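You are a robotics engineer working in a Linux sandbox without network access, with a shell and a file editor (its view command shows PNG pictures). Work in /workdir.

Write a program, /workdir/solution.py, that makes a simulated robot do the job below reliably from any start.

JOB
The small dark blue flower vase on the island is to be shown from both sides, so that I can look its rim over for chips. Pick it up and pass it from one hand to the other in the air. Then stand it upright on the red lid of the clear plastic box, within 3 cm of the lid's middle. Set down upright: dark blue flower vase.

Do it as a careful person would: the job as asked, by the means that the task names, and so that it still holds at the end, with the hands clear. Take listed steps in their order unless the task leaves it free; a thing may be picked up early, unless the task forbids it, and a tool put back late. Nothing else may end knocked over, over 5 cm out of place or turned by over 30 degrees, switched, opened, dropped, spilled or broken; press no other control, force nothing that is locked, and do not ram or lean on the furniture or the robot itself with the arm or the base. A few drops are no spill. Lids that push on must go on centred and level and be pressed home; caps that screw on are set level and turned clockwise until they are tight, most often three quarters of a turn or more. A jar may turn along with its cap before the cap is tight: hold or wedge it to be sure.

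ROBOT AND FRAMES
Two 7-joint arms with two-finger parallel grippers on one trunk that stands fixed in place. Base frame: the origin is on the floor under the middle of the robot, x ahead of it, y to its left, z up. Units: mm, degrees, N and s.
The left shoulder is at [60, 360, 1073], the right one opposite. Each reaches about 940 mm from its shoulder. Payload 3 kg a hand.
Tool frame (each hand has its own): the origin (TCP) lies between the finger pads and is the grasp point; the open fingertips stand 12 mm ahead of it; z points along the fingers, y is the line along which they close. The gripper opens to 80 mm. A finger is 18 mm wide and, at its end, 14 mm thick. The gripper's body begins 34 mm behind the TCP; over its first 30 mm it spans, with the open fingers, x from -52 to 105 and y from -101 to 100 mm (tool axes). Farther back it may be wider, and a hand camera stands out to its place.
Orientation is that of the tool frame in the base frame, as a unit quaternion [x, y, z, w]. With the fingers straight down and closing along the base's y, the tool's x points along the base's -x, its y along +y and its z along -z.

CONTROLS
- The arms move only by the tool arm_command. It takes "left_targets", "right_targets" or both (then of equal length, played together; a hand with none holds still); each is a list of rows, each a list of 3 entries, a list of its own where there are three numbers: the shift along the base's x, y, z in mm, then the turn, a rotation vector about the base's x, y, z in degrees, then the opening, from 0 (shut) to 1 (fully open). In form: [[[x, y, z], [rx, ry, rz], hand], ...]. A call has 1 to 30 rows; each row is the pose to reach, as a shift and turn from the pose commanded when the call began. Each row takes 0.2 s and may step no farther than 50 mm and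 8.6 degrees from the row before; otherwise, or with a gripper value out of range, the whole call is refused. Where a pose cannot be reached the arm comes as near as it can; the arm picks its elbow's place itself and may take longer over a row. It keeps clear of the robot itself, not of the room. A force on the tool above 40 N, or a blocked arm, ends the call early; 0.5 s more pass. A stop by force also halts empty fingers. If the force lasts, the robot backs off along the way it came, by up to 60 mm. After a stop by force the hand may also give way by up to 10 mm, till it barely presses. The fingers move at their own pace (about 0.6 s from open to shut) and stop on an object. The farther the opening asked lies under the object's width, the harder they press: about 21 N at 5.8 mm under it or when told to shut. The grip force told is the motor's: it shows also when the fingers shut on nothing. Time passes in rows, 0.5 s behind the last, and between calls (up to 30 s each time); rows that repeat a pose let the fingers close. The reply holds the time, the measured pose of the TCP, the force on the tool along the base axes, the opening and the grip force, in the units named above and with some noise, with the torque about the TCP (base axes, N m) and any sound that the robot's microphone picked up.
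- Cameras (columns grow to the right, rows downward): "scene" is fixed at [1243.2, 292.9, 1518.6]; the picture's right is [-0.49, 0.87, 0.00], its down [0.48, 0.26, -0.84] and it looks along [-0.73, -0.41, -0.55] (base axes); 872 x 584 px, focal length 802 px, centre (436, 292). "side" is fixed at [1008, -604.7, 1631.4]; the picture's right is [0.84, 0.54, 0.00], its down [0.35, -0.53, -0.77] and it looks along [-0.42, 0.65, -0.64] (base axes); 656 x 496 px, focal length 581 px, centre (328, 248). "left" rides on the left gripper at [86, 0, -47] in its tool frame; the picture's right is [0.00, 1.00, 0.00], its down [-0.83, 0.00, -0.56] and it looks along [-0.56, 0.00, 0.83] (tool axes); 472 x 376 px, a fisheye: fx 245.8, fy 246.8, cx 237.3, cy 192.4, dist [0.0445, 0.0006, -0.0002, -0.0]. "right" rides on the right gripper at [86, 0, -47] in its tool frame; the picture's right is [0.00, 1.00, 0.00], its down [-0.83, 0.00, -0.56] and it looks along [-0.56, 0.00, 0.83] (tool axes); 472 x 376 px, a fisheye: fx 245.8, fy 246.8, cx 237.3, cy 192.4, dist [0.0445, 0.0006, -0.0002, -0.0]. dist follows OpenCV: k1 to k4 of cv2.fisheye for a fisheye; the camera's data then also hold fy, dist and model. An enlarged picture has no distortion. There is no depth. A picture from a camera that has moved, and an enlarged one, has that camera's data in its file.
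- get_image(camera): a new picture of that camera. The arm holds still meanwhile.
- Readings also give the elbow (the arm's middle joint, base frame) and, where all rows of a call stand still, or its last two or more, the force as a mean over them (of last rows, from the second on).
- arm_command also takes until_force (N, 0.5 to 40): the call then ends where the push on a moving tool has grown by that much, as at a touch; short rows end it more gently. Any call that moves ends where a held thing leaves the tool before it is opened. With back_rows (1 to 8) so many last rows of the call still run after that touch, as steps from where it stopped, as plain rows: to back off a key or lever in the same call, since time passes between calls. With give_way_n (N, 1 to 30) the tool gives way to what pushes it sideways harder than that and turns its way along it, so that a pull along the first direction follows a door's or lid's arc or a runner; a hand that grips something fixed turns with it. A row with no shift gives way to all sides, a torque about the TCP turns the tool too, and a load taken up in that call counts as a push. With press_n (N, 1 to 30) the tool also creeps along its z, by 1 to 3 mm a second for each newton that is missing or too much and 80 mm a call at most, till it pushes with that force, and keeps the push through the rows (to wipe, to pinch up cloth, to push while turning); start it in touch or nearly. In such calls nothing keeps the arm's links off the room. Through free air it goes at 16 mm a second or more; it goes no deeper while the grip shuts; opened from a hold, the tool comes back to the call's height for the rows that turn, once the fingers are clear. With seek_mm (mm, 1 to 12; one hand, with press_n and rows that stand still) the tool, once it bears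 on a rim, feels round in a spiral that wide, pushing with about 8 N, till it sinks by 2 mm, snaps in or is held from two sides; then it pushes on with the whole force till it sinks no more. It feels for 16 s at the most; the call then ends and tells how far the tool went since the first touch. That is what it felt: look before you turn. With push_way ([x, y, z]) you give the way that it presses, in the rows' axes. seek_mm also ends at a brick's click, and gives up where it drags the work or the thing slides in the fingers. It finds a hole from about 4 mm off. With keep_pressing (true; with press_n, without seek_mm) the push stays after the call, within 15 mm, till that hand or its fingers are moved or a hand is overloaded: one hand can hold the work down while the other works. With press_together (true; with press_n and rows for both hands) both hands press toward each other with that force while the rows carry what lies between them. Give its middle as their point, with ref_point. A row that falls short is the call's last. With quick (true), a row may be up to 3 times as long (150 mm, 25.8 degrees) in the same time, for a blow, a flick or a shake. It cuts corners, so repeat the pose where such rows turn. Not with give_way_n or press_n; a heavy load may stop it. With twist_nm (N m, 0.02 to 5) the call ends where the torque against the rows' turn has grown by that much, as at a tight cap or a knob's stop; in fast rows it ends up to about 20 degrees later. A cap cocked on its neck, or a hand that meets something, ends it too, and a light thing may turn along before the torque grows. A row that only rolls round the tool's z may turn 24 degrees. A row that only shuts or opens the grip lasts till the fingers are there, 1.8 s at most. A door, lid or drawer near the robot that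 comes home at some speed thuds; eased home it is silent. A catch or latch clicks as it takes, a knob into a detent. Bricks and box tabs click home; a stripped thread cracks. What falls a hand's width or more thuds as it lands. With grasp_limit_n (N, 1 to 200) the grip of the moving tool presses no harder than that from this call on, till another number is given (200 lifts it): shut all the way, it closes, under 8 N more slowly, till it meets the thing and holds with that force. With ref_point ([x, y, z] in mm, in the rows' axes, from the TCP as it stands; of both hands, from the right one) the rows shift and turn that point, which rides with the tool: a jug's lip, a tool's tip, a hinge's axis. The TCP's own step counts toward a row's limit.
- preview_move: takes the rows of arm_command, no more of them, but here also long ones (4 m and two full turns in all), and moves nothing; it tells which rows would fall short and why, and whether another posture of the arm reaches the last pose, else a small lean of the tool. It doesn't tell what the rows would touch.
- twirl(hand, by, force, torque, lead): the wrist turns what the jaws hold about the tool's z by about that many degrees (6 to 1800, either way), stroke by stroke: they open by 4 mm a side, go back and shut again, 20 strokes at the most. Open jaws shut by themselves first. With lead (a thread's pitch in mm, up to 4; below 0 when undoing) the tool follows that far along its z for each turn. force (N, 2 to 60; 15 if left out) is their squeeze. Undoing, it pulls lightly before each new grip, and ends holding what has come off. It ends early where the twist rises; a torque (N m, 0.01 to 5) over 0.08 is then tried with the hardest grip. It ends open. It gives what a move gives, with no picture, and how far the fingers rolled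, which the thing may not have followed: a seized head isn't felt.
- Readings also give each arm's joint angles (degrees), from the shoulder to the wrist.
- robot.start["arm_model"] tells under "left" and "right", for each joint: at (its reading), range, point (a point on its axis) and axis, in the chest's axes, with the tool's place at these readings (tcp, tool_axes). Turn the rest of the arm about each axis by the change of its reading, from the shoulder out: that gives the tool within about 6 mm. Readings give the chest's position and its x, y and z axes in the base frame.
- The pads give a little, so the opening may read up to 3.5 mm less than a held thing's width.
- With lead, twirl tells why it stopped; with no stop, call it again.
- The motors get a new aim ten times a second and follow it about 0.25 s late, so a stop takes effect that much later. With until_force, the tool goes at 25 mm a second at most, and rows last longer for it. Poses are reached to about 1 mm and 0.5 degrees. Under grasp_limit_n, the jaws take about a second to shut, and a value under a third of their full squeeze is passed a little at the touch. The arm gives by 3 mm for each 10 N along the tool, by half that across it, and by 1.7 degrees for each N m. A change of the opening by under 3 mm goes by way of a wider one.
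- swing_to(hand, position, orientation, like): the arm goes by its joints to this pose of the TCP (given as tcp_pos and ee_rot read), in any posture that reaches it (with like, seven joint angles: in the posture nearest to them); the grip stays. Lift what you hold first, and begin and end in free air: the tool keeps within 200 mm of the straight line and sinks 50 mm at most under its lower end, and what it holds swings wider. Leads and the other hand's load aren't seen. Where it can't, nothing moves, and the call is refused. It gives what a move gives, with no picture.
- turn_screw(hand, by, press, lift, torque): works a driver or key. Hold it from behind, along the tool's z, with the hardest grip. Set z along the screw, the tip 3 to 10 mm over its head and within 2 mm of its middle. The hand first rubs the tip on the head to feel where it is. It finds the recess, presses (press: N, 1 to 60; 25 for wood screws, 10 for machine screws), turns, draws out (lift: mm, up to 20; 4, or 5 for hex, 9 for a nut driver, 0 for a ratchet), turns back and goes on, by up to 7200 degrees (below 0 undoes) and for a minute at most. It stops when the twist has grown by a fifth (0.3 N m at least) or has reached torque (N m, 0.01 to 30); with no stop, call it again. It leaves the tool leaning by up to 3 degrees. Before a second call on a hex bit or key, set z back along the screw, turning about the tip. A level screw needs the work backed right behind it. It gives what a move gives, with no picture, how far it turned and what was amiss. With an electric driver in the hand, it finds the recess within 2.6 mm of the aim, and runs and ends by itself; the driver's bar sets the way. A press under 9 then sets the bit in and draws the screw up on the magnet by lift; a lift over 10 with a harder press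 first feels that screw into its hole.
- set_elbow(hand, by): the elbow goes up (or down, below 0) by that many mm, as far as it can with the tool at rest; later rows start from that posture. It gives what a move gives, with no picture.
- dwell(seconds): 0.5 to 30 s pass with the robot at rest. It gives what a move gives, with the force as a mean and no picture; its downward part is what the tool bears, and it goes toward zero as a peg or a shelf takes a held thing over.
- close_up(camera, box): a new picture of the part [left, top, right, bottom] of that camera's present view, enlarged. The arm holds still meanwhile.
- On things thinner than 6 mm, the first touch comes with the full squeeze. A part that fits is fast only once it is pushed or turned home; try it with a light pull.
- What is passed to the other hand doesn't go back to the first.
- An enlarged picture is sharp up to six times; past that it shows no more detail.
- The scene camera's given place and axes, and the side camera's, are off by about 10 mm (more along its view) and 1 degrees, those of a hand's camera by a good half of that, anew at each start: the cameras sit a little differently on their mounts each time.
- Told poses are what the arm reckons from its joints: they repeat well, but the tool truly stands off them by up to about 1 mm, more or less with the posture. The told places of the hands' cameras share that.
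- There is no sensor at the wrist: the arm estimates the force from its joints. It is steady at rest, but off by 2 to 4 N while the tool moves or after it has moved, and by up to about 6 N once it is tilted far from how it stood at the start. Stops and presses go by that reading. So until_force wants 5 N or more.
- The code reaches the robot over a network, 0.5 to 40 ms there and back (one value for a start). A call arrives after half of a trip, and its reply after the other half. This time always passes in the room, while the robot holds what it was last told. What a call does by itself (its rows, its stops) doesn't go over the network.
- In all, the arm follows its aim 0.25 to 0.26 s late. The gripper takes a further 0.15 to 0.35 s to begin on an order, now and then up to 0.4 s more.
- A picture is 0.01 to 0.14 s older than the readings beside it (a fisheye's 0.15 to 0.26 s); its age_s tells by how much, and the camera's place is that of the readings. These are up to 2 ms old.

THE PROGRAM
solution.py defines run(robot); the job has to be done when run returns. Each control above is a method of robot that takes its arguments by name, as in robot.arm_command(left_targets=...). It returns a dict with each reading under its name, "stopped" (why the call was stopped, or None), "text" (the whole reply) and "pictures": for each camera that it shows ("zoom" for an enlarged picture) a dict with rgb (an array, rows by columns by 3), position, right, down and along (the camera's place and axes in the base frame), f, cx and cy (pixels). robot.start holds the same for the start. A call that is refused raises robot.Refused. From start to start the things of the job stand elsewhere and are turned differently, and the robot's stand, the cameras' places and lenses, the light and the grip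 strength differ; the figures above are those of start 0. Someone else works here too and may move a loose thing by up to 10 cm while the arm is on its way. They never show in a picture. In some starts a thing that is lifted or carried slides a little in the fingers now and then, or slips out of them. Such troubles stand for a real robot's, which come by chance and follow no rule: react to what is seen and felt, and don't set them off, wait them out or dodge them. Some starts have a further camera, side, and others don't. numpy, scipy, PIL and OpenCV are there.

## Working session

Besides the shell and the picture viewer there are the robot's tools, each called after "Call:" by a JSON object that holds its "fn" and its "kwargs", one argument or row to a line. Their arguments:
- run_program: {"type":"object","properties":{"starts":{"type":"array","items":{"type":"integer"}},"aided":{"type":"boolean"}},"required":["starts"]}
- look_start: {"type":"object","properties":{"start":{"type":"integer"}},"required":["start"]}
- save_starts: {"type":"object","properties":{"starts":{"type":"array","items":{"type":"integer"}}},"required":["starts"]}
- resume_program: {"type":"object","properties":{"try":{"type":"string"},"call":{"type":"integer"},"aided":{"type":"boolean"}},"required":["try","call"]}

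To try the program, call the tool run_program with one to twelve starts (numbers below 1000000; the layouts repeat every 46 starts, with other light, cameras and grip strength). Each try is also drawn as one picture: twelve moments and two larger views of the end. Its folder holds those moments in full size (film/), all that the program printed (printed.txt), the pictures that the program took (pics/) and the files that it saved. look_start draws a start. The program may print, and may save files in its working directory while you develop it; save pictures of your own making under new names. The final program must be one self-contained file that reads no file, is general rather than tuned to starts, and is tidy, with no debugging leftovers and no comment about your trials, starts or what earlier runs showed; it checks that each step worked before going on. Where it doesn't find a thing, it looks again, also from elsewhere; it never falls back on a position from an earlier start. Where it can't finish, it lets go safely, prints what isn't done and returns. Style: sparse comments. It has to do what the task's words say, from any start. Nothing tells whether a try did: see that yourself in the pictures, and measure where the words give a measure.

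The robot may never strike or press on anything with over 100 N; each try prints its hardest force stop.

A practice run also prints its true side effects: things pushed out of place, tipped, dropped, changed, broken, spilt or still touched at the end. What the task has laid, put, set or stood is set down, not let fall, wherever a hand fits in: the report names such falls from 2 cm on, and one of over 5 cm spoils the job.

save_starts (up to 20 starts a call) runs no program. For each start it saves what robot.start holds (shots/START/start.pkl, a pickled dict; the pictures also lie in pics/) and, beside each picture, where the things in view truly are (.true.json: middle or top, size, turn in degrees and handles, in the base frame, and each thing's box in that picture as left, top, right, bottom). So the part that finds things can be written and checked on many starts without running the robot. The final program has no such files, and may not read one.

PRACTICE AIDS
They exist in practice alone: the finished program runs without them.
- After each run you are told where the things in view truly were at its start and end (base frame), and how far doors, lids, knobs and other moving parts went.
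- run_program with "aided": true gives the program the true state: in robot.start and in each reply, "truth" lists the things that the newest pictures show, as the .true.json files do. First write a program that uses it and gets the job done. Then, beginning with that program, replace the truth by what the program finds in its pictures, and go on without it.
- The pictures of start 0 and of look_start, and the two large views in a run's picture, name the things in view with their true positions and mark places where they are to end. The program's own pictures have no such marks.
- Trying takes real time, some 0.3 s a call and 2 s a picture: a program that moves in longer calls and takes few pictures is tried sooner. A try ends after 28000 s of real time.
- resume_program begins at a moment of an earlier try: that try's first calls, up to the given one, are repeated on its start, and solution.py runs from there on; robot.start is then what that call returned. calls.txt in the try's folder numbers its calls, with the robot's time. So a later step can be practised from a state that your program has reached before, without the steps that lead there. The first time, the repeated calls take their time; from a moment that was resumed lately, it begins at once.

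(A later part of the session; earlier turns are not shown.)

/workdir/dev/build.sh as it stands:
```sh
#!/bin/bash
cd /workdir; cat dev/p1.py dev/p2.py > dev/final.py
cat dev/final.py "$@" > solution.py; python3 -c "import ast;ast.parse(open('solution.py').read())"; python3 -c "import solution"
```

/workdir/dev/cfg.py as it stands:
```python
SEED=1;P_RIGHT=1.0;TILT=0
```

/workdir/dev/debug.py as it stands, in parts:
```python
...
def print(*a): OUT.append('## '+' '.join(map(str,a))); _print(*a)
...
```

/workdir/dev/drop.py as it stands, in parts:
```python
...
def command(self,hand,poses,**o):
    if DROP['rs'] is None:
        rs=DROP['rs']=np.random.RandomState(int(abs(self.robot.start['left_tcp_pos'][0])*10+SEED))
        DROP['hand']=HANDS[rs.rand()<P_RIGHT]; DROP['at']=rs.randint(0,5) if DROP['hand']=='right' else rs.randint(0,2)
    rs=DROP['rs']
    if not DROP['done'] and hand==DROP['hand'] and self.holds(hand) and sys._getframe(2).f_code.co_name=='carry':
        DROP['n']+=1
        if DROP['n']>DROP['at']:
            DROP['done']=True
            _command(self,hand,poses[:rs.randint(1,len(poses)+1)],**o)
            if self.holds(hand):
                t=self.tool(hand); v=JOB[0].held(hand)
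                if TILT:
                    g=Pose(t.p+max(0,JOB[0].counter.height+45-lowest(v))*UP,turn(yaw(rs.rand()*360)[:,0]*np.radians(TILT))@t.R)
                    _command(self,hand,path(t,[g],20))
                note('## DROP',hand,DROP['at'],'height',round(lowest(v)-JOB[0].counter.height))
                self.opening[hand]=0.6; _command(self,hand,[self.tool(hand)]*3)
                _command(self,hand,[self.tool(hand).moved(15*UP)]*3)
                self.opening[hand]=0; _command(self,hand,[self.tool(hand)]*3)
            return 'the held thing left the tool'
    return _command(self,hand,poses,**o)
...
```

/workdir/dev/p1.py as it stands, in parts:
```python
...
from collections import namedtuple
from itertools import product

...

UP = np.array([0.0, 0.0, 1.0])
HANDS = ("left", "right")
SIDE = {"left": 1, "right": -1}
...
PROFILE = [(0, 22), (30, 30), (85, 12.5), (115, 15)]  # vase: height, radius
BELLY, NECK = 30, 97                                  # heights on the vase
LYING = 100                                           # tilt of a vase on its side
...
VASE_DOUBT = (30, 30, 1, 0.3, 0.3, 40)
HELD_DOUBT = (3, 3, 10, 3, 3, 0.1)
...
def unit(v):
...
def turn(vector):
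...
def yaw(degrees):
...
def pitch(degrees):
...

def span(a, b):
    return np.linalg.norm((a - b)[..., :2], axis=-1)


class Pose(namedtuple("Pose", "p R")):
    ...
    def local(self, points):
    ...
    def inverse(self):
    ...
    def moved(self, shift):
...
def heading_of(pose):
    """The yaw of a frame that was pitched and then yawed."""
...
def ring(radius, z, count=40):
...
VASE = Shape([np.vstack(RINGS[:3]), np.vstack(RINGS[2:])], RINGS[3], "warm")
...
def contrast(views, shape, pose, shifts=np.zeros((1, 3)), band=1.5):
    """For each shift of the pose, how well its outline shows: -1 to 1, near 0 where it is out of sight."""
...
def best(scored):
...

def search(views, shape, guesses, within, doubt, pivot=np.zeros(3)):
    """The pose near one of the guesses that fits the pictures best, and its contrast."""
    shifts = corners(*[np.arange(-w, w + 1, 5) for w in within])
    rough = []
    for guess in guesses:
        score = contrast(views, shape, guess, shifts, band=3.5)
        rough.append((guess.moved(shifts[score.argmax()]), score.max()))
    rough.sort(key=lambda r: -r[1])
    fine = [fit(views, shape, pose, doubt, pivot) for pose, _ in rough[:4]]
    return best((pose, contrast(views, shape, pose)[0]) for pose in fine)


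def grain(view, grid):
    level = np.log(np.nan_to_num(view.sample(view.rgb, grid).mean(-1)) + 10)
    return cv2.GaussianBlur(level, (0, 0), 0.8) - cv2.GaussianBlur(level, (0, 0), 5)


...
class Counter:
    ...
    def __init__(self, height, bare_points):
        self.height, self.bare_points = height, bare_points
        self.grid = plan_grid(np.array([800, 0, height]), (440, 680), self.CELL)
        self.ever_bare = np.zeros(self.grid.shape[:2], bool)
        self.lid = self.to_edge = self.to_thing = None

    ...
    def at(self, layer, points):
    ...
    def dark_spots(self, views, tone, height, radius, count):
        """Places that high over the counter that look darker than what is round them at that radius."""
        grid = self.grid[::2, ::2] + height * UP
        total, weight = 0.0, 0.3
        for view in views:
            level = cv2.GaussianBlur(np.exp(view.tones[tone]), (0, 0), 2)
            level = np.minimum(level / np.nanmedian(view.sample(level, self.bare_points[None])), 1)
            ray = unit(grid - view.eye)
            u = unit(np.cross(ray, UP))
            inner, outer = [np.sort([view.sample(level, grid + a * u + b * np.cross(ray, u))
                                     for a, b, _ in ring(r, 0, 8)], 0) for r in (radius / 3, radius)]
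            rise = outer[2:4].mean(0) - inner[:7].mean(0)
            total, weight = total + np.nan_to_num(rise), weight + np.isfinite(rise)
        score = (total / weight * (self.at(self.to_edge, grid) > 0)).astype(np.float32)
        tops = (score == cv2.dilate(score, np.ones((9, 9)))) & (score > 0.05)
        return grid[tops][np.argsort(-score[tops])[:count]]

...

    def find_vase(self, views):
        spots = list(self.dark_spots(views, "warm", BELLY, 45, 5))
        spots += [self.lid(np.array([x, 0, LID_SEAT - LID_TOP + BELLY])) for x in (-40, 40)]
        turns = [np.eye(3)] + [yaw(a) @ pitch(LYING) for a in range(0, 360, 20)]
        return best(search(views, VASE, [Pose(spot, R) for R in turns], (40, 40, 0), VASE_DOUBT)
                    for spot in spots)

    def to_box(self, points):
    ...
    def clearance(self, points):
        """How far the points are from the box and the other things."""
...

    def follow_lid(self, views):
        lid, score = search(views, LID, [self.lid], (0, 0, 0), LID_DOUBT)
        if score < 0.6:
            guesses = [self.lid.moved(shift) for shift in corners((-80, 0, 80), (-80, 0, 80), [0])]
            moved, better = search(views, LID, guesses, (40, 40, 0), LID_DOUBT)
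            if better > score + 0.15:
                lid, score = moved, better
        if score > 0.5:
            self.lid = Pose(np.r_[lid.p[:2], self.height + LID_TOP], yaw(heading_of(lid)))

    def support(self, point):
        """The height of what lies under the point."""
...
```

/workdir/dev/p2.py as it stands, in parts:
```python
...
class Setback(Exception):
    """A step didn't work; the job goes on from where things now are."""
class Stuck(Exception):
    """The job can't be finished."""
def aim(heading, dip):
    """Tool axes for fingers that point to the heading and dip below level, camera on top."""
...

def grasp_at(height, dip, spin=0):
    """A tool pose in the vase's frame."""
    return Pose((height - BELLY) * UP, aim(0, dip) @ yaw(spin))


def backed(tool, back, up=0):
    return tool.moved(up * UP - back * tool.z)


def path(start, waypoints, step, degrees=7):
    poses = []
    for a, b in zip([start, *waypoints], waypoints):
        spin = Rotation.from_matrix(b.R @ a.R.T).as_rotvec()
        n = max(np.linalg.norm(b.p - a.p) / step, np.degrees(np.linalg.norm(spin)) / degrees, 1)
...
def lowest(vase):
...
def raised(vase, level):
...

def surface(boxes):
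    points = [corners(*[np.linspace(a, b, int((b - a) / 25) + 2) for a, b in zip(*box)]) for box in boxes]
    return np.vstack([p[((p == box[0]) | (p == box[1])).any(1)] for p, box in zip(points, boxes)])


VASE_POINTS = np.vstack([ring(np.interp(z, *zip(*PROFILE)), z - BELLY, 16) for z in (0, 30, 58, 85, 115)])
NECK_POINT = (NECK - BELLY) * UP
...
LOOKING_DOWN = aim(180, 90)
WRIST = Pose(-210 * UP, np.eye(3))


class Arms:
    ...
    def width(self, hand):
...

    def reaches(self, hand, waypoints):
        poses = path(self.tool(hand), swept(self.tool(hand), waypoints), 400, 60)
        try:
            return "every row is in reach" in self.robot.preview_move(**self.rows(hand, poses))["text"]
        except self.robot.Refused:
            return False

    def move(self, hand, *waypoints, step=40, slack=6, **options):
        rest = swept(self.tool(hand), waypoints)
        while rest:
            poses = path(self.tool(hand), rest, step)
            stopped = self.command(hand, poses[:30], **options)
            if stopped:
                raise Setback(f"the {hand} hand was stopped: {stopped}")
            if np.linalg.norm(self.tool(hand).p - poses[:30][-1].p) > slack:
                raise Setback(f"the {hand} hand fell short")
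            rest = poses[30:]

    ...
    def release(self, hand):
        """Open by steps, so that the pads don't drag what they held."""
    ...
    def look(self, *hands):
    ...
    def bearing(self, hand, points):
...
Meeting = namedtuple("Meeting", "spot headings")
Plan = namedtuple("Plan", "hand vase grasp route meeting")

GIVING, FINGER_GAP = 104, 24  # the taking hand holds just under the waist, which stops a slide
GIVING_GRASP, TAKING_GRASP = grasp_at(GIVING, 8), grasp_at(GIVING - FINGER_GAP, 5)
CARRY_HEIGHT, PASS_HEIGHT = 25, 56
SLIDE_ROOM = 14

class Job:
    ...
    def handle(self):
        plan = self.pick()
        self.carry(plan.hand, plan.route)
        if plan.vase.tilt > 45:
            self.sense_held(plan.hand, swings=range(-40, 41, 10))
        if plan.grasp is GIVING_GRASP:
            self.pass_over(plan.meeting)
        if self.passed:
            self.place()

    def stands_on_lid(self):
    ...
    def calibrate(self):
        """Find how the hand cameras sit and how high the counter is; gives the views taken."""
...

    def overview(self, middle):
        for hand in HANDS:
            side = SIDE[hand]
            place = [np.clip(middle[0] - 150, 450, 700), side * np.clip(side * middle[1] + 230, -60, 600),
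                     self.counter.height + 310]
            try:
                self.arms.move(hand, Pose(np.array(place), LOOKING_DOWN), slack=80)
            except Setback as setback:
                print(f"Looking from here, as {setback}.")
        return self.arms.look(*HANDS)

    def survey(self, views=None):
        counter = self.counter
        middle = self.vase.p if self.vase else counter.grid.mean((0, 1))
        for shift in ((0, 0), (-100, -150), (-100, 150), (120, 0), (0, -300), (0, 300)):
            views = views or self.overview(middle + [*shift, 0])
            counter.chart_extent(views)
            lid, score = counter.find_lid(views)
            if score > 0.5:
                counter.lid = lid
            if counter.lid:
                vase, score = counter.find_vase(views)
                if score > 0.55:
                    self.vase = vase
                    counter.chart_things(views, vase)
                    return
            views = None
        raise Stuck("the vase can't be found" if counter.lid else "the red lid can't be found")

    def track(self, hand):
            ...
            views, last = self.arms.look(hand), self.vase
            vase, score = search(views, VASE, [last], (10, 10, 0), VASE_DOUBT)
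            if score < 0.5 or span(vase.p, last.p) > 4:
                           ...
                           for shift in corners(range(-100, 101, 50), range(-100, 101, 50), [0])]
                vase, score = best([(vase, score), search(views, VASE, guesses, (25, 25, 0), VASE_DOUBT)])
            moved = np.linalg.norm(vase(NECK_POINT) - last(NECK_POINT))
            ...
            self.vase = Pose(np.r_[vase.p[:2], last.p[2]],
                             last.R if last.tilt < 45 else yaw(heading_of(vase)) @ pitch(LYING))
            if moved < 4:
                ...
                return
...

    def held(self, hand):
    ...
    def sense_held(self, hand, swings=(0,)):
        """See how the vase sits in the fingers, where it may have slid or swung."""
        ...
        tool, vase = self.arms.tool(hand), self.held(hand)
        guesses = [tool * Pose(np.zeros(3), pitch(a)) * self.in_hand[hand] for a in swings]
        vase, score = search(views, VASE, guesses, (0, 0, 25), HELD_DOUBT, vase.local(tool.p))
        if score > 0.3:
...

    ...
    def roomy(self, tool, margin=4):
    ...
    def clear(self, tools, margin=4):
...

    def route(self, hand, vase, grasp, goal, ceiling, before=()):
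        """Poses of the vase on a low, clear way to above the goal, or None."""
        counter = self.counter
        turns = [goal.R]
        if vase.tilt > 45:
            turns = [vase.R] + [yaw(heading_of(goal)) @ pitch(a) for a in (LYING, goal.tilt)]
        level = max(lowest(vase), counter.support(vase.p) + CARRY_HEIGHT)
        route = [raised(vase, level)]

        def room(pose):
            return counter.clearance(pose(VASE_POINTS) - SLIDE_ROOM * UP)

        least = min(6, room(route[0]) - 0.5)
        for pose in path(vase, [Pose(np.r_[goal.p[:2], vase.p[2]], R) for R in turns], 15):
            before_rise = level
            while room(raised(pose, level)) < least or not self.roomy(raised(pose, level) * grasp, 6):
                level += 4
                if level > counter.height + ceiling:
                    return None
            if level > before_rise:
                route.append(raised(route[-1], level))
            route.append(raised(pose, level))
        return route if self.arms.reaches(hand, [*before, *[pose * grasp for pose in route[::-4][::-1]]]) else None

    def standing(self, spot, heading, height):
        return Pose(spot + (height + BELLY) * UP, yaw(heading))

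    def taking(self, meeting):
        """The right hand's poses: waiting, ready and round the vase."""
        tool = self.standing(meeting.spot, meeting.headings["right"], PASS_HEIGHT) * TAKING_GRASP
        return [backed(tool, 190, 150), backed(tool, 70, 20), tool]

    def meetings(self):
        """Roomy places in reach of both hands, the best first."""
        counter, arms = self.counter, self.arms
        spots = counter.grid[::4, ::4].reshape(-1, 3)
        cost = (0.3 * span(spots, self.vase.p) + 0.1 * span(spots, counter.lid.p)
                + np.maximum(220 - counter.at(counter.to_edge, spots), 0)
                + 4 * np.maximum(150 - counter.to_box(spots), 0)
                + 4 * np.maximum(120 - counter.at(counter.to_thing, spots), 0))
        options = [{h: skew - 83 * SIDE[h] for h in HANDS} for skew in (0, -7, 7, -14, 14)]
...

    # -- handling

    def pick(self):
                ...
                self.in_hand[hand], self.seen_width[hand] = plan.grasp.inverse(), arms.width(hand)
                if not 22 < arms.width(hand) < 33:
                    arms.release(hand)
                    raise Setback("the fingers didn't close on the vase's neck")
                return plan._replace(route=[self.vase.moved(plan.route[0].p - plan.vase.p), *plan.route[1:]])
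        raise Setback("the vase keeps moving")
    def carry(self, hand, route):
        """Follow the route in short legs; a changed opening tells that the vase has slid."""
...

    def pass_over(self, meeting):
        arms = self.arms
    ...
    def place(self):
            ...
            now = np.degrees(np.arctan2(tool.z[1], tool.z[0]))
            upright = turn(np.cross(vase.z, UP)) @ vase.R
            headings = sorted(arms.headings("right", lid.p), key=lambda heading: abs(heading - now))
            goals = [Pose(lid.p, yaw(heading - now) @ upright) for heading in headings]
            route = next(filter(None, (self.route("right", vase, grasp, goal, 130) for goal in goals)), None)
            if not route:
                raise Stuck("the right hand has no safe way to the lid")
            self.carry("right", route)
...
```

```bash
cd /workdir; python3 - <<'E'
s=open('dev/p1.py').read()
def rep(a,b):
    global s
    assert s.count(a)==1,(a,s.count(a))
    s=s.replace(a,b)
rep('''from itertools import product''','''from itertools import chain, islice, product''')
rep('''def search(views, shape, guesses, within, doubt, pivot=np.zeros(3)):''','''def search(views, shape, guesses, within, doubt, pivot=ORIGIN):''')
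rep('''UP = np.array([0.0, 0.0, 1.0])''','''ORIGIN, UP = np.zeros(3), np.array([0.0, 0.0, 1.0])''')
rep('''def grain(view, grid):''','''def search_vase(views, guesses, within, doubt=VASE_DOUBT, pivot=ORIGIN):
    """The vase has to be both bluer and darker than what is round it."""
    vase, blue = search(views, VASE, guesses, within, doubt, pivot)
    return vase, min(blue, contrast(views, VASE._replace(tone="bright"), vase)[0] + 0.2)


def grain(view, grid):''')
rep('''(self.at(self.to_edge, grid) > 0))''','''(self.at(self.to_edge, grid) > 15))''')
rep('''    def find_vase(self, views):
''','''    def find_vase(self, views, near):
''')
rep('''        turns = [np.eye(3)] + [yaw(a) @ pitch(LYING) for a in range(0, 360, 20)]
        return best(search(views, VASE, [Pose(spot, R) for R in turns], (40, 40, 0), VASE_DOUBT)
                    for spot in spots)
''','''        turns = [np.eye(3)] + [lying(a) for a in range(0, 360, 20)]
        found = [search_vase(views, [Pose(spot, R) for R in turns], (40, 40, 0)) for spot in spots]
        return best((vase, score - max(span(vase.p, near) - 250, 0) / 2000) for vase, score in found)
''')
rep('''def span(a, b):''','''def lying(heading):
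    return yaw(heading) @ pitch(LYING)


def span(a, b):''')
open('dev/p1.py','w').write(s)

s=open('dev/p2.py').read()
rep('''def grasp_at(height, dip, spin=0):
    """A tool pose in the vase's frame."""
    return Pose((height - BELLY) * UP, aim(0, dip) @ yaw(spin))


def backed(tool, back, up=0):
    return tool.moved(up * UP - back * tool.z)
''','''def backed(tool, back, up=0):
    return tool.moved(up * UP - back * tool.z)


def grasp_at(height, dip, spin=0, roll=0, short=0):
    """A tool pose in the vase's frame."""
    return backed(Pose((height - BELLY) * UP, aim(roll, dip) @ yaw(spin)), short)
''')
rep('''WRIST = Pose(-210 * UP, np.eye(3))
''','''WRIST = Pose(-210 * UP, np.eye(3))
WRIST_OFFSET, ARM_LENGTH = 88, 716
''')
rep('''    def reaches(self, hand, waypoints):
''','''    def stretch(self, hand, tool):
        """The least distance from the shoulder to the wrist's joint."""
        x, y, z = (tool * WRIST).local(self.shoulder[hand])
        return np.hypot(np.hypot(x, y) - WRIST_OFFSET, z)

    def reaches(self, hand, waypoints):
        if max(self.stretch(hand, tool) for tool in waypoints) > ARM_LENGTH:
            return False
''')
rep('''    def move(self, hand, *waypoints''','''    def way(self, hand, waypoints):
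        """The waypoints, where need be led in by the middle of the wrist's turning range, or None."""
        ends = [self.tool(hand).p, waypoints[0].p]
        near = min(ends, key=lambda p: span(p, self.shoulder[hand]))
        middle = Pose(np.r_[near[:2], max(p[2] for p in ends)],
                      aim(self.bearing(hand, near) + 135 * SIDE[hand], 90))
        return next((way for way in (waypoints, [middle, *waypoints]) if self.reaches(hand, way)), None)

    def travel(self, hand, goal, **options):
        self.move(hand, *self.way(hand, [goal]) or [goal], **options)

    def move(self, hand, *waypoints''')
rep('''Plan = namedtuple("Plan", "hand vase grasp route meeting")
''','''Plan = namedtuple("Plan", "hand vase grasp route meeting", defaults=[None])
''')
rep('''CARRY_HEIGHT, PASS_HEIGHT = 25, 56
''','''STANDING_GRASPS = [grasp_at(NECK, dip) for dip in (8, 35, 60)]
RAISING_GRASPS = [grasp_at(NECK, dip, spin, short=4) for dip, spin in ((8, 0), (25, 180), (45, 180), (25, 0))]
FETCHING_GRASPS = [grasp_at(BELLY, dip, spin, roll, short=8) for roll in (0, -12, 12, -24, 24)
                   for dip in (-10, -25, 5, -40, 15, -55) for spin in (0, 180)]
CARRY_HEIGHT, PASS_HEIGHT = 25, 56
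CEILINGS = (50, 135)  # routes that stay low come first: the vase stays upright after a short fall
''')
rep('''        if plan.vase.tilt > 45:
            self.sense_held(plan.hand, swings=range(-40, 41, 10))
        if plan.grasp is GIVING_GRASP:
            self.pass_over(plan.meeting)
        if self.passed:
            self.place()
''','''        if plan.vase.tilt > 45 > self.vase.tilt:
            self.straighten(plan.hand)
        if plan.meeting:
            self.pass_over(plan.meeting)
        if self.passed and self.vase.tilt < 45:
            self.place()
''')
rep('''    def overview(self, middle):
        for hand in HANDS:
            side = SIDE[hand]
            place = [np.clip(middle[0] - 150, 450, 700), side * np.clip(side * middle[1] + 230, -60, 600),
                     self.counter.height + 310]
            try:
                self.arms.move(hand, Pose(np.array(place), LOOKING_DOWN), slack=80)
            except Setback as setback:
                print(f"Looking from here, as {setback}.")
        return self.arms.look(*HANDS)
''','''    def hover(self, middle, apart):
        """Bring the hands high over the counter, to either side of the middle."""
        for hand in sorted(HANDS, key=lambda h: SIDE[h] * (self.arms.tool(h).p[1] - middle[1])):
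            side = SIDE[hand]
            place = [np.clip(middle[0] - 150, 450, 700), side * np.clip(side * middle[1] + apart, -60, 600),
                     self.counter.height + 310]
            try:
                self.arms.travel(hand, Pose(np.array(place), LOOKING_DOWN), slack=80)
            except Setback as setback:
                print(f"Going on from here, as {setback}.")
''')
rep('''            views = views or self.overview(middle + [*shift, 0])
''','''            if not views:
                self.hover(middle + [*shift, 0], 230)
                views = self.arms.look(*HANDS)
''')
rep('''counter.find_vase(views)
                if score > 0.55:''','''counter.find_vase(views, middle + [*shift, 0])
                if score > 0.6:''')
rep('''search(views, VASE, [last], (10, 10, 0), VASE_DOUBT)''','''search_vase(views, [last], (10, 10, 0))''')
rep('''search(views, VASE, guesses, (25, 25, 0), VASE_DOUBT)''','''search_vase(views, guesses, (25, 25, 0))''')
rep('''yaw(heading_of(vase)) @ pitch(LYING))''','''lying(heading_of(vase)))''')
rep('''search(views, VASE, guesses, (0, 0, 25), HELD_DOUBT''','''search_vase(views, guesses, (0, 0, 25), HELD_DOUBT''')
rep('''Pose(np.zeros(3), pitch(a))''','''Pose(ORIGIN, pitch(a))''')
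a=s.index('    def route(self'); b=s.index('    # -- handling')
s=s[:a]+'''    def route(self, hand, vase, grasp, goal, ceiling, before=()):
        """Poses of the vase on a low, clear way to above the goal, or None."""
        counter, arms = self.counter, self.arms
        turns = [goal.R] if vase.tilt < 45 else [vase.R, goal.R]
        poses = path(vase, [Pose(np.r_[goal.p[:2], vase.p[2]], R) for R in turns], 15)
        level = max(lowest(vase), counter.support(vase.p) + CARRY_HEIGHT)
        route = [raised(vase, level)]

        def room(pose):
            return counter.clearance(pose(VASE_POINTS) - SLIDE_ROOM * UP)

        least = min(6, room(route[0]) - 0.5)
        for pose in poses:
            before_rise = level
            while room(raised(pose, level)) < least or not self.roomy(raised(pose, level) * grasp, 6):
                level += 4
                if level > counter.height + ceiling:
                    return None
            if level > before_rise:
                route.append(raised(route[-1], level))
            route.append(raised(pose, level))
            if arms.stretch(hand, route[-1] * grasp) > ARM_LENGTH:
                return None
        checked = route[::-len(route) // 10][::-1]
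        return route if arms.reaches(hand, [*before, *[pose * grasp for pose in checked]]) else None

    def resting(self, spot, R, height=0):
        return raised(Pose(spot, R), self.counter.height + height)

    def approach(self, vase, grasp):
        """The hand's stations on its way to the vase."""
        tool = vase * grasp
        level = np.hypot(*tool.z[:2]) if vase.tilt < 45 else 0
        return [backed(tool, 130, 70 + 60 * level), backed(tool, 90, 70 * level),
                backed(tool, 70, 10 * level), backed(tool, 38), tool]

    def way_to(self, hand, vase, grasp):
        stations = self.approach(vase, grasp)
        if self.arms.stretch(hand, stations[-1]) < ARM_LENGTH and self.clear(stations, 3):
            return self.arms.way(hand, stations)

    def taking(self, meeting):
        """The right hand's poses: waiting, ready and round the vase."""
        tool = self.resting(meeting.spot, yaw(meeting.headings["right"]), PASS_HEIGHT) * TAKING_GRASP
        return [backed(tool, 190, 150), backed(tool, 70, 20), tool]

    def meetings(self):
        """Roomy places in reach of both hands, the best first."""
        counter, arms, spots = self.counter, self.arms, self.counter.spots
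        options = [{h: skew - 83 * SIDE[h] for h in HANDS} for skew in (0, -7, 7, -14, 14)]
        costs = 4.0 * np.arange(len(options))[:, None] + 0.1 * span(spots, counter.lid.p)
        for (k, headings), hand in product(enumerate(options), HANDS):
            wrists = spots + 150 * UP - 210 * yaw(headings[hand])[:, 0]
            costs[k] += 4 * np.maximum(np.linalg.norm(wrists - arms.shoulder[hand], axis=1) - 755, 0)
            costs[k] += 10 * np.maximum(35 - SIDE[hand] * (arms.bearing(hand, spots) - headings[hand]), 0)
        for i in counter.free_spots(self.vase.p, costs.min(0), 12):
            meeting = Meeting(spots[i], options[costs[:, i].argmin()])
            tools = self.taking(meeting)
            if self.clear(tools, 6) and arms.way("right", tools):
                yield meeting

    def spots_for(self, hand, point):
        """Roomy places near the point, in easy reach of the hand."""
        spots = self.counter.spots
        cost = 3 * np.maximum(span(spots, self.arms.shoulder[hand]) - 750, 0)
        return spots[list(self.counter.free_spots(point, cost, 5))]

    def standing_takes(self, hand, grasps):
        for grasp, heading in product(grasps, self.arms.headings(hand, self.vase.p)):
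            vase = Pose(self.vase.p, yaw(heading))
            way = self.way_to(hand, vase, grasp)
            if way:
                yield vase, grasp, way

    def passing(self, ceiling):
        for vase, grasp, way in self.standing_takes("left", [GIVING_GRASP]):
            for meeting in self.meetings():
                goal = Pose(meeting.spot, yaw(meeting.headings["left"]))
                route = self.route("left", vase, grasp, goal, ceiling, way)
                if route:
                    yield Plan("left", vase, grasp, route, meeting)

    def shifting(self, hand, vase, grasp, way, goals, ceiling):
        for goal in goals:
            if self.clear(self.approach(goal, grasp)[2:], 3):
                route = self.route(hand, vase, grasp, goal, ceiling, way)
                if route:
                    yield Plan(hand, vase, grasp, route)

    def bringing(self, hand, ceiling):
        """Plans that stand the vase where the left hand can take it for the pass."""
        spots = [m.spot for m in islice(self.meetings(), 5) if span(m.spot, self.vase.p) > 30]
        goals = [self.resting(spot, yaw(a)) for spot in spots for a in self.arms.headings(hand, spot)]
        for take in self.standing_takes(hand, STANDING_GRASPS):
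            yield from self.shifting(hand, *take, goals, ceiling)

    def raising(self, hand, vase, ceiling):
        """Plans that stand the fallen vase up."""
        goals = [self.resting(spot, yaw(self.arms.bearing(hand, spot) - SIDE[hand] * a))
                 for spot in self.spots_for(hand, vase.p) for a in (45, 70, 100, 20, -45, -80)]
        for grasp in RAISING_GRASPS:
            way = self.way_to(hand, vase, grasp)
            if way:
                yield from self.shifting(hand, vase, grasp, way, goals, ceiling)

    def fetching(self, hand, ceiling):
        """Plans that lay the fallen vase where it can be stood up."""
        vase = self.vase
        goals = [self.resting(spot, lying(heading_of(vase) + a))
                 for spot in self.spots_for(hand, vase.p) for a in (0, -45, 45, -90, 90)]
        takes = ((grasp, self.way_to(hand, vase, grasp)) for grasp in FETCHING_GRASPS)
        for grasp, way in islice((take for take in takes if take[1]), 4):
            for plan in self.shifting(hand, vase, grasp, way, goals, ceiling):
                if any(self.raising(hand, self.resting(*plan.route[-1]), CEILINGS[-1])):
                    yield plan

    def plan(self):
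        """Once the vase has been passed over, only the right hand takes it."""
        hands = ["right"] if self.passed else HANDS
        if self.vase.tilt > 45:
            self.hover(self.vase.p - [150, 0, 0], 450)
            plans = [self.raising(hand, self.vase, ceiling) for ceiling, hand in product(CEILINGS, hands)]
            plans += [self.fetching(hand, ceiling) for ceiling, hand in product(CEILINGS, hands)]
        elif self.passed:
            plans = [(Plan("right", vase, grasp, [vase.moved(CARRY_HEIGHT * UP)])
                      for vase, grasp, _ in self.standing_takes("right", STANDING_GRASPS))]
        else:
            plans = [source for ceiling in CEILINGS
                     for source in (self.passing(ceiling), *[self.bringing(hand, ceiling) for hand in hands])]
        for plan in chain(*plans):
            return plan
        raise Stuck("there is no safe way to take the vase")

'''+s[b:]
rep('''            if plan.grasp is GIVING_GRASP:
                arms.move("right", self.taking(plan.meeting)[0])
            for k in range(4):
                arms.move(hand, self.approach(self.vase, plan.grasp)[k], step=(40, 25, 20, 15)[k])
''','''            if plan.meeting:
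                arms.travel("right", self.taking(plan.meeting)[0])
            for k in range(4):
                arms.travel(hand, self.approach(self.vase, plan.grasp)[k], step=(40, 25, 20, 15)[k])
''')
rep('''                if not 22 < arms.width(hand) < 33:
                    arms.release(hand)
                    raise Setback("the fingers didn't close on the vase's neck")
''','''                if abs(arms.width(hand) - 2 * radius_at(plan.grasp.p[2] + BELLY)) > 6:
                    arms.release(hand)
                    raise Setback("the fingers didn't close round the vase")
''')
rep('''def surface(boxes):''','''def radius_at(height):
    return np.interp(height, *zip(*PROFILE))


def surface(boxes):''')
rep('''ring(np.interp(z, *zip(*PROFILE)), z - BELLY, 16)''','''ring(radius_at(z), z - BELLY, 16)''')
rep('''    def pass_over(self, meeting):''','''    def straighten(self, hand):
        """The vase may have swung in the fingers while it was raised."""
        self.sense_held(hand, swings=range(-40, 41, 10))
        vase = self.held(hand)
        route = self.route(hand, vase, self.in_hand[hand].inverse(), upright(vase), CEILINGS[-1])
        self.carry(hand, route or [])

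    def pass_over(self, meeting):''')
rep('''def radius_at(height):''','''def upright(vase):
    axis = np.cross(vase.z, UP) + 1e-9
    return Pose(vase.p, turn(unit(axis) * np.radians(vase.tilt)) @ vase.R)


def radius_at(height):''')
rep('''            upright = turn(np.cross(vase.z, UP)) @ vase.R
''','')
rep('''yaw(heading - now) @ upright)''','''yaw(heading - now) @ upright(vase).R)''')
rep('''(self.route("right", vase, grasp, goal, 130) for goal in goals)), None)
            if not route:
                raise Stuck("the right hand has no safe way to the lid")''','''(self.route("right", vase, grasp, goal, CEILINGS[-1])
                                       for goal in goals)), None)
            if not route:
                raise Setback("the right hand has no safe way to the lid")''')
open('dev/p2.py','w').write(s)

s=open('dev/p1.py').read()
rep('''        self.ever_bare = np.zeros''','''        self.spots = self.grid[::4, ::4].reshape(-1, 3)
        self.ever_bare = np.zeros''')
rep('''    def follow_lid(self''','''    def free_spots(self, point, cost, count):
        """Indices of spots some way apart, with room round them and near the point, the best first."""
        spots = self.spots
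        cost = (cost + 0.3 * span(spots, point) + np.maximum(220 - self.at(self.to_edge, spots), 0)
                + 4 * np.maximum(110 - self.at(self.to_edge, spots), 0)
                + 4 * np.maximum(150 - self.to_box(spots), 0)
                + 4 * np.maximum(120 - self.at(self.to_thing, spots), 0))
        for _ in range(count):
            i = cost.argmin()
            cost[span(spots, spots[i]) < 45] = np.inf
            yield i

    def follow_lid(self''')
open('dev/p1.py','w').write(s)
E
cat > dev/virt.py <<'E'

# ---- development only: plan for imagined lying vases, without moving
import random
NP=[0]
def do(self):
    self.survey(self.calibrate()); v0=self.vase.p.copy(); c=self.counter
    pm=self.arms.robot.preview_move
    def count(**k): NP[0]+=1; return pm(**k)
    class R:
        def __getattr__(s,n): return count if n=='preview_move' else getattr(robot0,n)
    robot0=self.arms.robot; self.arms.robot=R()
    m=next(self.meetings()).spot
    self.hover(m-[150,0,0],450); self.hover=lambda *a:None
    rs=np.random.RandomState(int(v0[1])%1000)
    for k in range(N):
        self.passed=k%2==1
        a=rs.rand()*360; r=rs.uniform(20,130)
        self.vase=self.resting(m+r*yaw(a)[:,0]+([0,-40,0] if self.passed else 0),lying(a+rs.randn()*50))
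        if c.clearance(self.vase(VASE_POINTS))<0: continue
        NP[0]=0; t=time.process_time(); n=len(OUT)
        try:
            p=self.plan(); kind='raise' if p.route[-1].tilt<45 else 'fetch'
            res=f'{p.hand} {kind} g{[i for i,g in enumerate(RAISING_GRASPS+FETCHING_GRASPS) if g is p.grasp]} to {p.route[-1].p[:2].round()} top {lowest(p.route[-1])-c.height:.0f}'
        except Stuck: res='NONE'
        del OUT[n:]
        print('passed' if self.passed else 'before',self.vase.p[:2].round(),'hd %.0f'%heading_of(self.vase),'d',[int(span(self.vase.p,self.arms.shoulder[h])) for h in HANDS],'box %.0f'%c.clearance(self.vase(VASE_POINTS)),res,'previews',NP[0],'%.1fs'%(time.process_time()-t))
Job.do=do
E
echo "N=24" > dev/cfg.py; dev/build.sh dev/debug.py dev/cfg.py dev/virt.py; python3 - <<'E'
import sys; sys.path.insert(0,'dev')
from final import *
t=Pose(np.array([889.3,-6.6,1023.2]),aim(-57,8)); x,y,z=(t*WRIST).local(np.array([60,360,1073.])); print(np.hypot(np.hypot(x,y)-88,z))
t=Pose(np.array([907.2,-39.1,1017.3]),aim(-57,8)); x,y,z=(t*WRIST).local(np.array([60,360,1073.])); print(np.hypot(np.hypot(x,y)-88,z))
print(np.hypot(316,82.5)+np.hypot(384,82.5))
E
```

```text
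685.5560231768253
714.3192151380551
719.3542034041307
```

Call:
{"fn": "run_program", "kwargs": {
  "starts": [0,17],
  "aided": true
}}

```text
start 0: the program ran to its end; ended at 24 s after 142 calls; force stops 0; side effects: none; picture: runs/014_start0/film.png
truly, at the start (base frame, mm): dark blue bud vase middle [846.0, 100.0, 972.0], turned -90.0 degrees; lid middle [806.0, -150.0, 973.0], turned -90.0 degrees; vent key middle [731.0, -552.0, 920.0], slid to -0.0 (shut 0.0, open 2.0); food box middle [806.0, -150.0, 944.0], turned -90.0 degrees
truly, at the end (base frame, mm): dark blue bud vase middle [846.0, 100.0, 972.0], turned -90.0 degrees; lid middle [806.0, -150.0, 973.0], turned -90.0 degrees; vent key middle [731.0, -552.0, 920.0], slid to -0.0 (shut 0.0, open 2.0)
truly, parts that move: vent key slides from 0 (shut) to 2 (open) mm: -0 at the start, -0 to -0 on the way, -0 at the end
before [726.  79.] hd -129 d [721, 797] box 99 left raise g[0] to [776. 136.] top 25 previews 2 0.0s
passed [767. 159.] hd 136 d [734, 876] box 189 right fetch g[40] to [760.  88.] top 25 previews 6 0.2s
before [801.  48.] hd 159 d [803, 845] box 83 left raise g[0] to [776. 136.] top 25 previews 2 0.0s
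passed [852. 145.] hd 102 d [820, 939] box 176 NONE previews 0 0.0s
before [852.  78.] hd -3 d [840, 905] box 107 left fetch g[11] to [792. 200.] top 25 previews 10 0.1s
passed [801.  -2.] hd -136 d [824, 823] box 3 right fetch g[32] to [ 808. -392.] top 85 previews 7 0.2s
before [778.  17.] hd 17 d [794, 810] box 54 left fetch g[16] to [776. 136.] top 25 previews 8 0.1s
before [901.  31.] hd -117 d [902, 927] box 23 NONE previews 0 0.0s
passed [863.  31.] hd -75 d [867, 893] box 22 NONE previews 0 0.0s
before [882.   5.] hd -8 d [894, 898] box 47 left fetch g[23] to [776. 136.] top 25 previews 15 0.2s
passed [834.  66.] hd 39 d [827, 883] box 97 right fetch g[11] to [ 744. -440.] top 89 previews 30 0.7s
before [773. -25.] hd -132 d [809, 787] box 7 NONE previews 0 0.3s
passed [790.  14.] hd -156 d [807, 820] box 47 right fetch g[32] to [ 792. -392.] top 89 previews 10 0.3s
passed [851.  60.] hd 115 d [845, 895] box 90 NONE previews 0 0.0s
before [778.  73.] hd 150 d [773, 838] box 105 left raise g[0] to [776. 136.] top 25 previews 2 0.0s
passed [845.  61.] hd 19 d [840, 890] box 97 right fetch g[11] to [ 760. -392.] top 89 previews 24 0.6s
before [699. 129.] hd 158 d [679, 804] box 168 left raise g[0] to [792. 200.] top 25 previews 2 0.0s
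passed [721.  70.] hd -162 d [721, 787] box 110 right raise g[0] to [ 792. -392.] top 89 previews 5 0.2s
before [793. 117.] hd 124 d [771, 874] box 147 left raise g[0] to [776. 136.] top 25 previews 2 0.0s
before [769.  34.] hd 178 d [780, 811] box 70 left raise g[0] to [776. 136.] top 25 previews 2 0.0s
Done: the vase went from hand to hand and stands on the lid.

start 17: the program ran to its end; ended at 21 s after 68 calls; force stops 0; side effects: none; picture: runs/014_start17/film.png
truly, at the start (base frame, mm): dark blue bud vase middle [717.0, 50.0, 972.0], turned -90.0 degrees; lid middle [677.0, -200.0, 973.0], turned -90.0 degrees; food box middle [677.0, -200.0, 944.0], turned -90.0 degrees
truly, at the end (base frame, mm): dark blue bud vase middle [717.0, 50.0, 972.0], turned -90.0 degrees; lid middle [677.0, -200.0, 973.0], turned -90.0 degrees; vent key middle [681.0, -602.0, 920.0], slid to -0.0 (shut 0.0, open 2.0); food box middle [677.0, -200.0, 944.0], turned -90.0 degrees
truly, parts that move: vent key slides from 0 (shut) to 2 (open) mm: -0 at the start, -0 to -0 on the way, -0 at the end
before [793.  69.] hd 142 d [788, 849] box 123 left raise g[0] to [792. 200.] top 25 previews 2 0.0s
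passed [767. -29.] hd -72 d [806, 780] box 54 right fetch g[28] to [696.  40.] top 25 previews 7 0.2s
before [823. -94.] hd -83 d [887, 807] box 30 NONE previews 0 0.2s
passed [707.  22.] hd -111 d [729, 751] box 55 right fetch g[8] to [696.  40.] top 25 previews 5 0.1s
before [833. -13.] hd -106 d [858, 847] box 42 left fetch g[52] to [792. 200.] top 25 previews 5 0.1s
passed [848. -42.] hd -126 d [884, 849] box 11 NONE previews 0 0.1s
before [799.  51.] hd 126 d [800, 845] box 107 left raise g[0] to [792. 200.] top 25 previews 2 0.0s
before [931.  16.] hd -56 d [936, 948] box 11 NONE previews 0 0.0s
passed [755. -47.] hd -69 d [804, 762] box 41 right fetch g[28] to [696.  40.] top 25 previews 6 0.1s
before [749.  31.] hd -122 d [762, 792] box 69 left fetch g[28] to [776. 136.] top 25 previews 4 0.1s
passed [789. -25.] hd -147 d [824, 802] box 34 right fetch g[8] to [696.  40.] top 25 previews 4 0.1s
before [735. -51.] hd -145 d [790, 742] box 5 left fetch g[13] to [776. 136.] top 25 previews 4 0.1s
before [903.  30.] hd 36 d [905, 929] box 51 NONE previews 0 0.1s
passed [708. -30.] hd 111 d [756, 727] box 50 right fetch g[4] to [696.  40.] top 25 previews 6 0.1s
before [748. -38.] hd -130 d [794, 759] box 5 left fetch g[28] to [776. 136.] top 25 previews 4 0.1s
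before [915.  71.] hd 52 d [901, 956] box 85 NONE previews 0 0.0s
passed [788. -20.] hd -154 d [820, 803] box 47 right fetch g[8] to [696.  40.] top 25 previews 4 0.1s
passed [892.  25.] hd -17 d [896, 916] box 49 NONE previews 0 0.0s
Done: the vase went from hand to hand and stands on the lid.
```

```bash
cd /workdir; ls dev; python3 - <<'E'
s=open('dev/p2.py').read()
def rep(a,b):
    global s
    assert s.count(a)==1,(a,s.count(a))
    s=s.replace(a,b)
rep('''        cost = 3 * np.maximum(span(spots, self.arms.shoulder[hand]) - 750, 0)
        return spots[list(self.counter.free_spots(point, cost, 5))]''','''        cost = 3 * np.maximum(span(spots, self.arms.shoulder[hand]) - 770, 0) + 0.7 * span(spots, point)
        return spots[list(self.counter.free_spots(point, cost, 6))]''')
open('dev/p2.py','w').write(s)
E
sed -i "s/note('## DROP'/print('DROP'/" dev/drop.py
echo "SEED=1;P_RIGHT=1.0;TILT=0" > dev/cfg.py; dev/build.sh dev/debug.py dev/cfg.py dev/drop.py; grep -c "" solution.py
```

```text
M0.pkl
M1.pkl
M2.pkl
aided1.py
base.py
build.sh
cal0.py
cal1.py
cam.py
cfg.py
debug.py
drop.py
final.py
fing.py
fing2.py
kin.py
m1.png
m2.png
mont.py
off.py
ov.py
p1.py
p1_v1.py
p2.py
p2_v1.py
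prof.py
showlog.py
slides.py
summ.py
t1.py
t2.py
t3.py
t4.py
t5.py
t6.py
t7.py
t8.py
t9.py
virt.py
vis.py
1134
```

Call:
{"fn": "run_program", "kwargs": {
  "starts": [2,15,16,20,22,23],
  "aided": true
}}

```text
start 2: the program ran to its end; ended at 152 s after 133 calls; force stops 0; side effects: none; picture: runs/015_start2/film.png
truly, at the start (base frame, mm): dark blue bud vase middle [860.0, -10.0, 972.0], turned -90.0 degrees; lid middle [820.0, -260.0, 973.0], turned -90.0 degrees
truly, at the end (base frame, mm): dark blue bud vase middle [816.0, -257.0, 1036.0], turned -93.0 degrees; lid middle [820.0, -260.0, 973.0], turned -90.0 degrees; vent key middle [781.0, -502.0, 920.0], slid to -0.0 (shut 0.0, open 2.0); food box middle [820.0, -260.0, 944.0], turned -90.0 degrees
truly, parts that move: vent key slides from 0 (shut) to 2 (open) mm: -0 at the start, -0 to -0 on the way, -0 at the end; island utensil drawer slides from 0 (shut) to 360 (open) mm: 0 at the start, 0 to 0 on the way, 0 at the end; island spoon drawer slides from 0 (shut) to 360 (open) mm: 0 at the start, 0 to 0 on the way, 0 at the end
DROP right 2 height 44
Looking again, as the right hand was stopped: the held thing left the tool.
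Done: the vase went from hand to hand and stands on the lid.

start 15: the program ran to its end; ended at 157 s after 136 calls; force stops 0; side effects: none; picture: runs/015_start15/film.png
truly, at the start (base frame, mm): dark blue bud vase middle [905.0, 100.0, 972.0], turned -90.0 degrees; lid middle [865.0, -150.0, 973.0], turned -90.0 degrees; food box middle [865.0, -150.0, 944.0], turned -90.0 degrees
truly, at the end (base frame, mm): dark blue bud vase middle [864.0, -148.0, 1036.0], turned 139.0 degrees; lid middle [865.0, -150.0, 973.0], turned -90.0 degrees; vent key middle [731.0, -552.0, 920.0], slid to -0.0 (shut 0.0, open 2.0); food box middle [865.0, -150.0, 944.0], turned -90.0 degrees
truly, parts that move: vent key slides from 0 (shut) to 2 (open) mm: -0 at the start, -0 to -0 on the way, -0 at the end; island utensil drawer slides from 0 (shut) to 360 (open) mm: 0 at the start, 0 to 0 on the way, 0 at the end; island spoon drawer slides from 0 (shut) to 360 (open) mm: 0 at the start, 0 to 0 on the way, 0 at the end
DROP right 0 height 54
Looking again, as the right hand was stopped: the held thing left the tool.
Done: the vase went from hand to hand and stands on the lid.

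start 16: the program ran to its end; ended at 104 s after 92 calls; force stops 0; side effects: bud vase tipped; bud vase was dropped, not set down; picture: runs/015_start16/film.png
truly, at the start (base frame, mm): dark blue bud vase middle [860.0, 177.0, 972.0], turned -90.0 degrees; lid middle [820.0, -73.0, 973.0], turned -90.0 degrees; food box middle [820.0, -73.0, 944.0], turned -90.0 degrees
truly, at the end (base frame, mm): dark blue bud vase middle [927.0, 38.0, 939.0], turned -98.0 degrees; lid middle [820.0, -73.0, 973.0], turned -90.0 degrees; vent key middle [781.0, -552.0, 920.0], slid to -0.0 (shut 0.0, open 2.0)
truly, parts that move: island utensil drawer slides from 0 (shut) to 360 (open) mm: 0 at the start, 0 to 0 on the way, 0 at the end; vent key slides from 0 (shut) to 2 (open) mm: -0 at the start, -0 to -0 on the way, -0 at the end
DROP right 1 height 53
Looking again, as the right hand was stopped: the held thing left the tool.
Not done: standing it on the lid, as there is no safe way to take the vase.

start 20: the program ran to its end; ended at 266 s after 281 calls; force stops 0; side effects: none; picture: runs/015_start20/film.png
truly, at the start (base frame, mm): dark blue bud vase middle [810.0, -22.0, 972.0], turned -90.0 degrees; lid middle [770.0, -272.0, 973.0], turned -90.0 degrees; food box middle [770.0, -272.0, 944.0], turned -90.0 degrees; vent key middle [731.0, -552.0, 920.0], slid to -0.0 (shut 0.0, open 2.0)
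truly, at the end (base frame, mm): dark blue bud vase middle [773.0, -269.0, 1036.0], turned -48.0 degrees; lid middle [770.0, -272.0, 973.0], turned -90.0 degrees; vent key middle [731.0, -552.0, 920.0], slid to -0.0 (shut 0.0, open 2.0); food box middle [770.0, -272.0, 944.0], turned -90.0 degrees
truly, parts that move: vent key slides from 0 (shut) to 2 (open) mm: -0 at the start, -0 to -0 on the way, -0 at the end; island utensil drawer slides from 0 (shut) to 360 (open) mm: 0 at the start, 0 to 0 on the way, 0 at the end; island spoon drawer slides from 0 (shut) to 360 (open) mm: 0 at the start, 0 to 0 on the way, 0 at the end
DROP right 3 height 89
Looking again, as the right hand was stopped: the held thing left the tool.
Looking again, as the right hand was stopped: stopped in row 4 (right hand): the held thing left the tool; the commanded pose is now the measured one.
Done: the vase went from hand to hand and stands on the lid.

start 22: the program ran to its end; ended at 103 s after 90 calls; force stops 0; side effects: bud vase tipped; bud vase was dropped, not set down; picture: runs/015_start22/film.png
truly, at the start (base frame, mm): dark blue bud vase middle [760.0, 118.0, 972.0], turned -90.0 degrees; lid middle [720.0, -132.0, 973.0], turned -90.0 degrees; food box middle [720.0, -132.0, 944.0], turned -90.0 degrees
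truly, at the end (base frame, mm): dark blue bud vase middle [879.0, -40.0, 939.0], turned -110.0 degrees; lid middle [720.0, -132.0, 973.0], turned -90.0 degrees; vent key middle [681.0, -602.0, 920.0], slid to -0.0 (shut 0.0, open 2.0)
truly, parts that move: vent key slides from 0 (shut) to 2 (open) mm: -0 at the start, -0 to -0 on the way, -0 at the end; island utensil drawer slides from 0 (shut) to 360 (open) mm: 0 at the start, 0 to 0 on the way, 0 at the end
DROP right 2 height 87
Looking again, as the right hand was stopped: the held thing left the tool.
Not done: standing it on the lid, as there is no safe way to take the vase.

start 23: the program ran to its end; ended at 93 s after 72 calls; force stops 0; side effects: bud vase tipped; bud vase was dropped, not set down; picture: runs/015_start23/film.png
truly, at the start (base frame, mm): dark blue bud vase middle [760.0, 276.0, 972.0], turned -90.0 degrees; lid middle [720.0, 26.0, 973.0], turned -90.0 degrees; food box middle [720.0, 26.0, 944.0], turned -90.0 degrees
truly, at the end (base frame, mm): dark blue bud vase middle [859.0, 99.0, 939.0], turned -116.0 degrees; lid middle [720.0, 26.0, 973.0], turned -90.0 degrees; vent key middle [681.0, -502.0, 920.0], slid to -0.0 (shut 0.0, open 2.0)
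truly, parts that move: island utensil drawer slides from 0 (shut) to 360 (open) mm: 0 at the start, 0 to 0 on the way, 0 at the end; vent key slides from 0 (shut) to 2 (open) mm: -0 at the start, -0 to -0 on the way, -0 at the end
DROP right 2 height 63
Looking again, as the right hand was stopped: the held thing left the tool.
Not done: standing it on the lid, as there is no safe way to take the vase.
```

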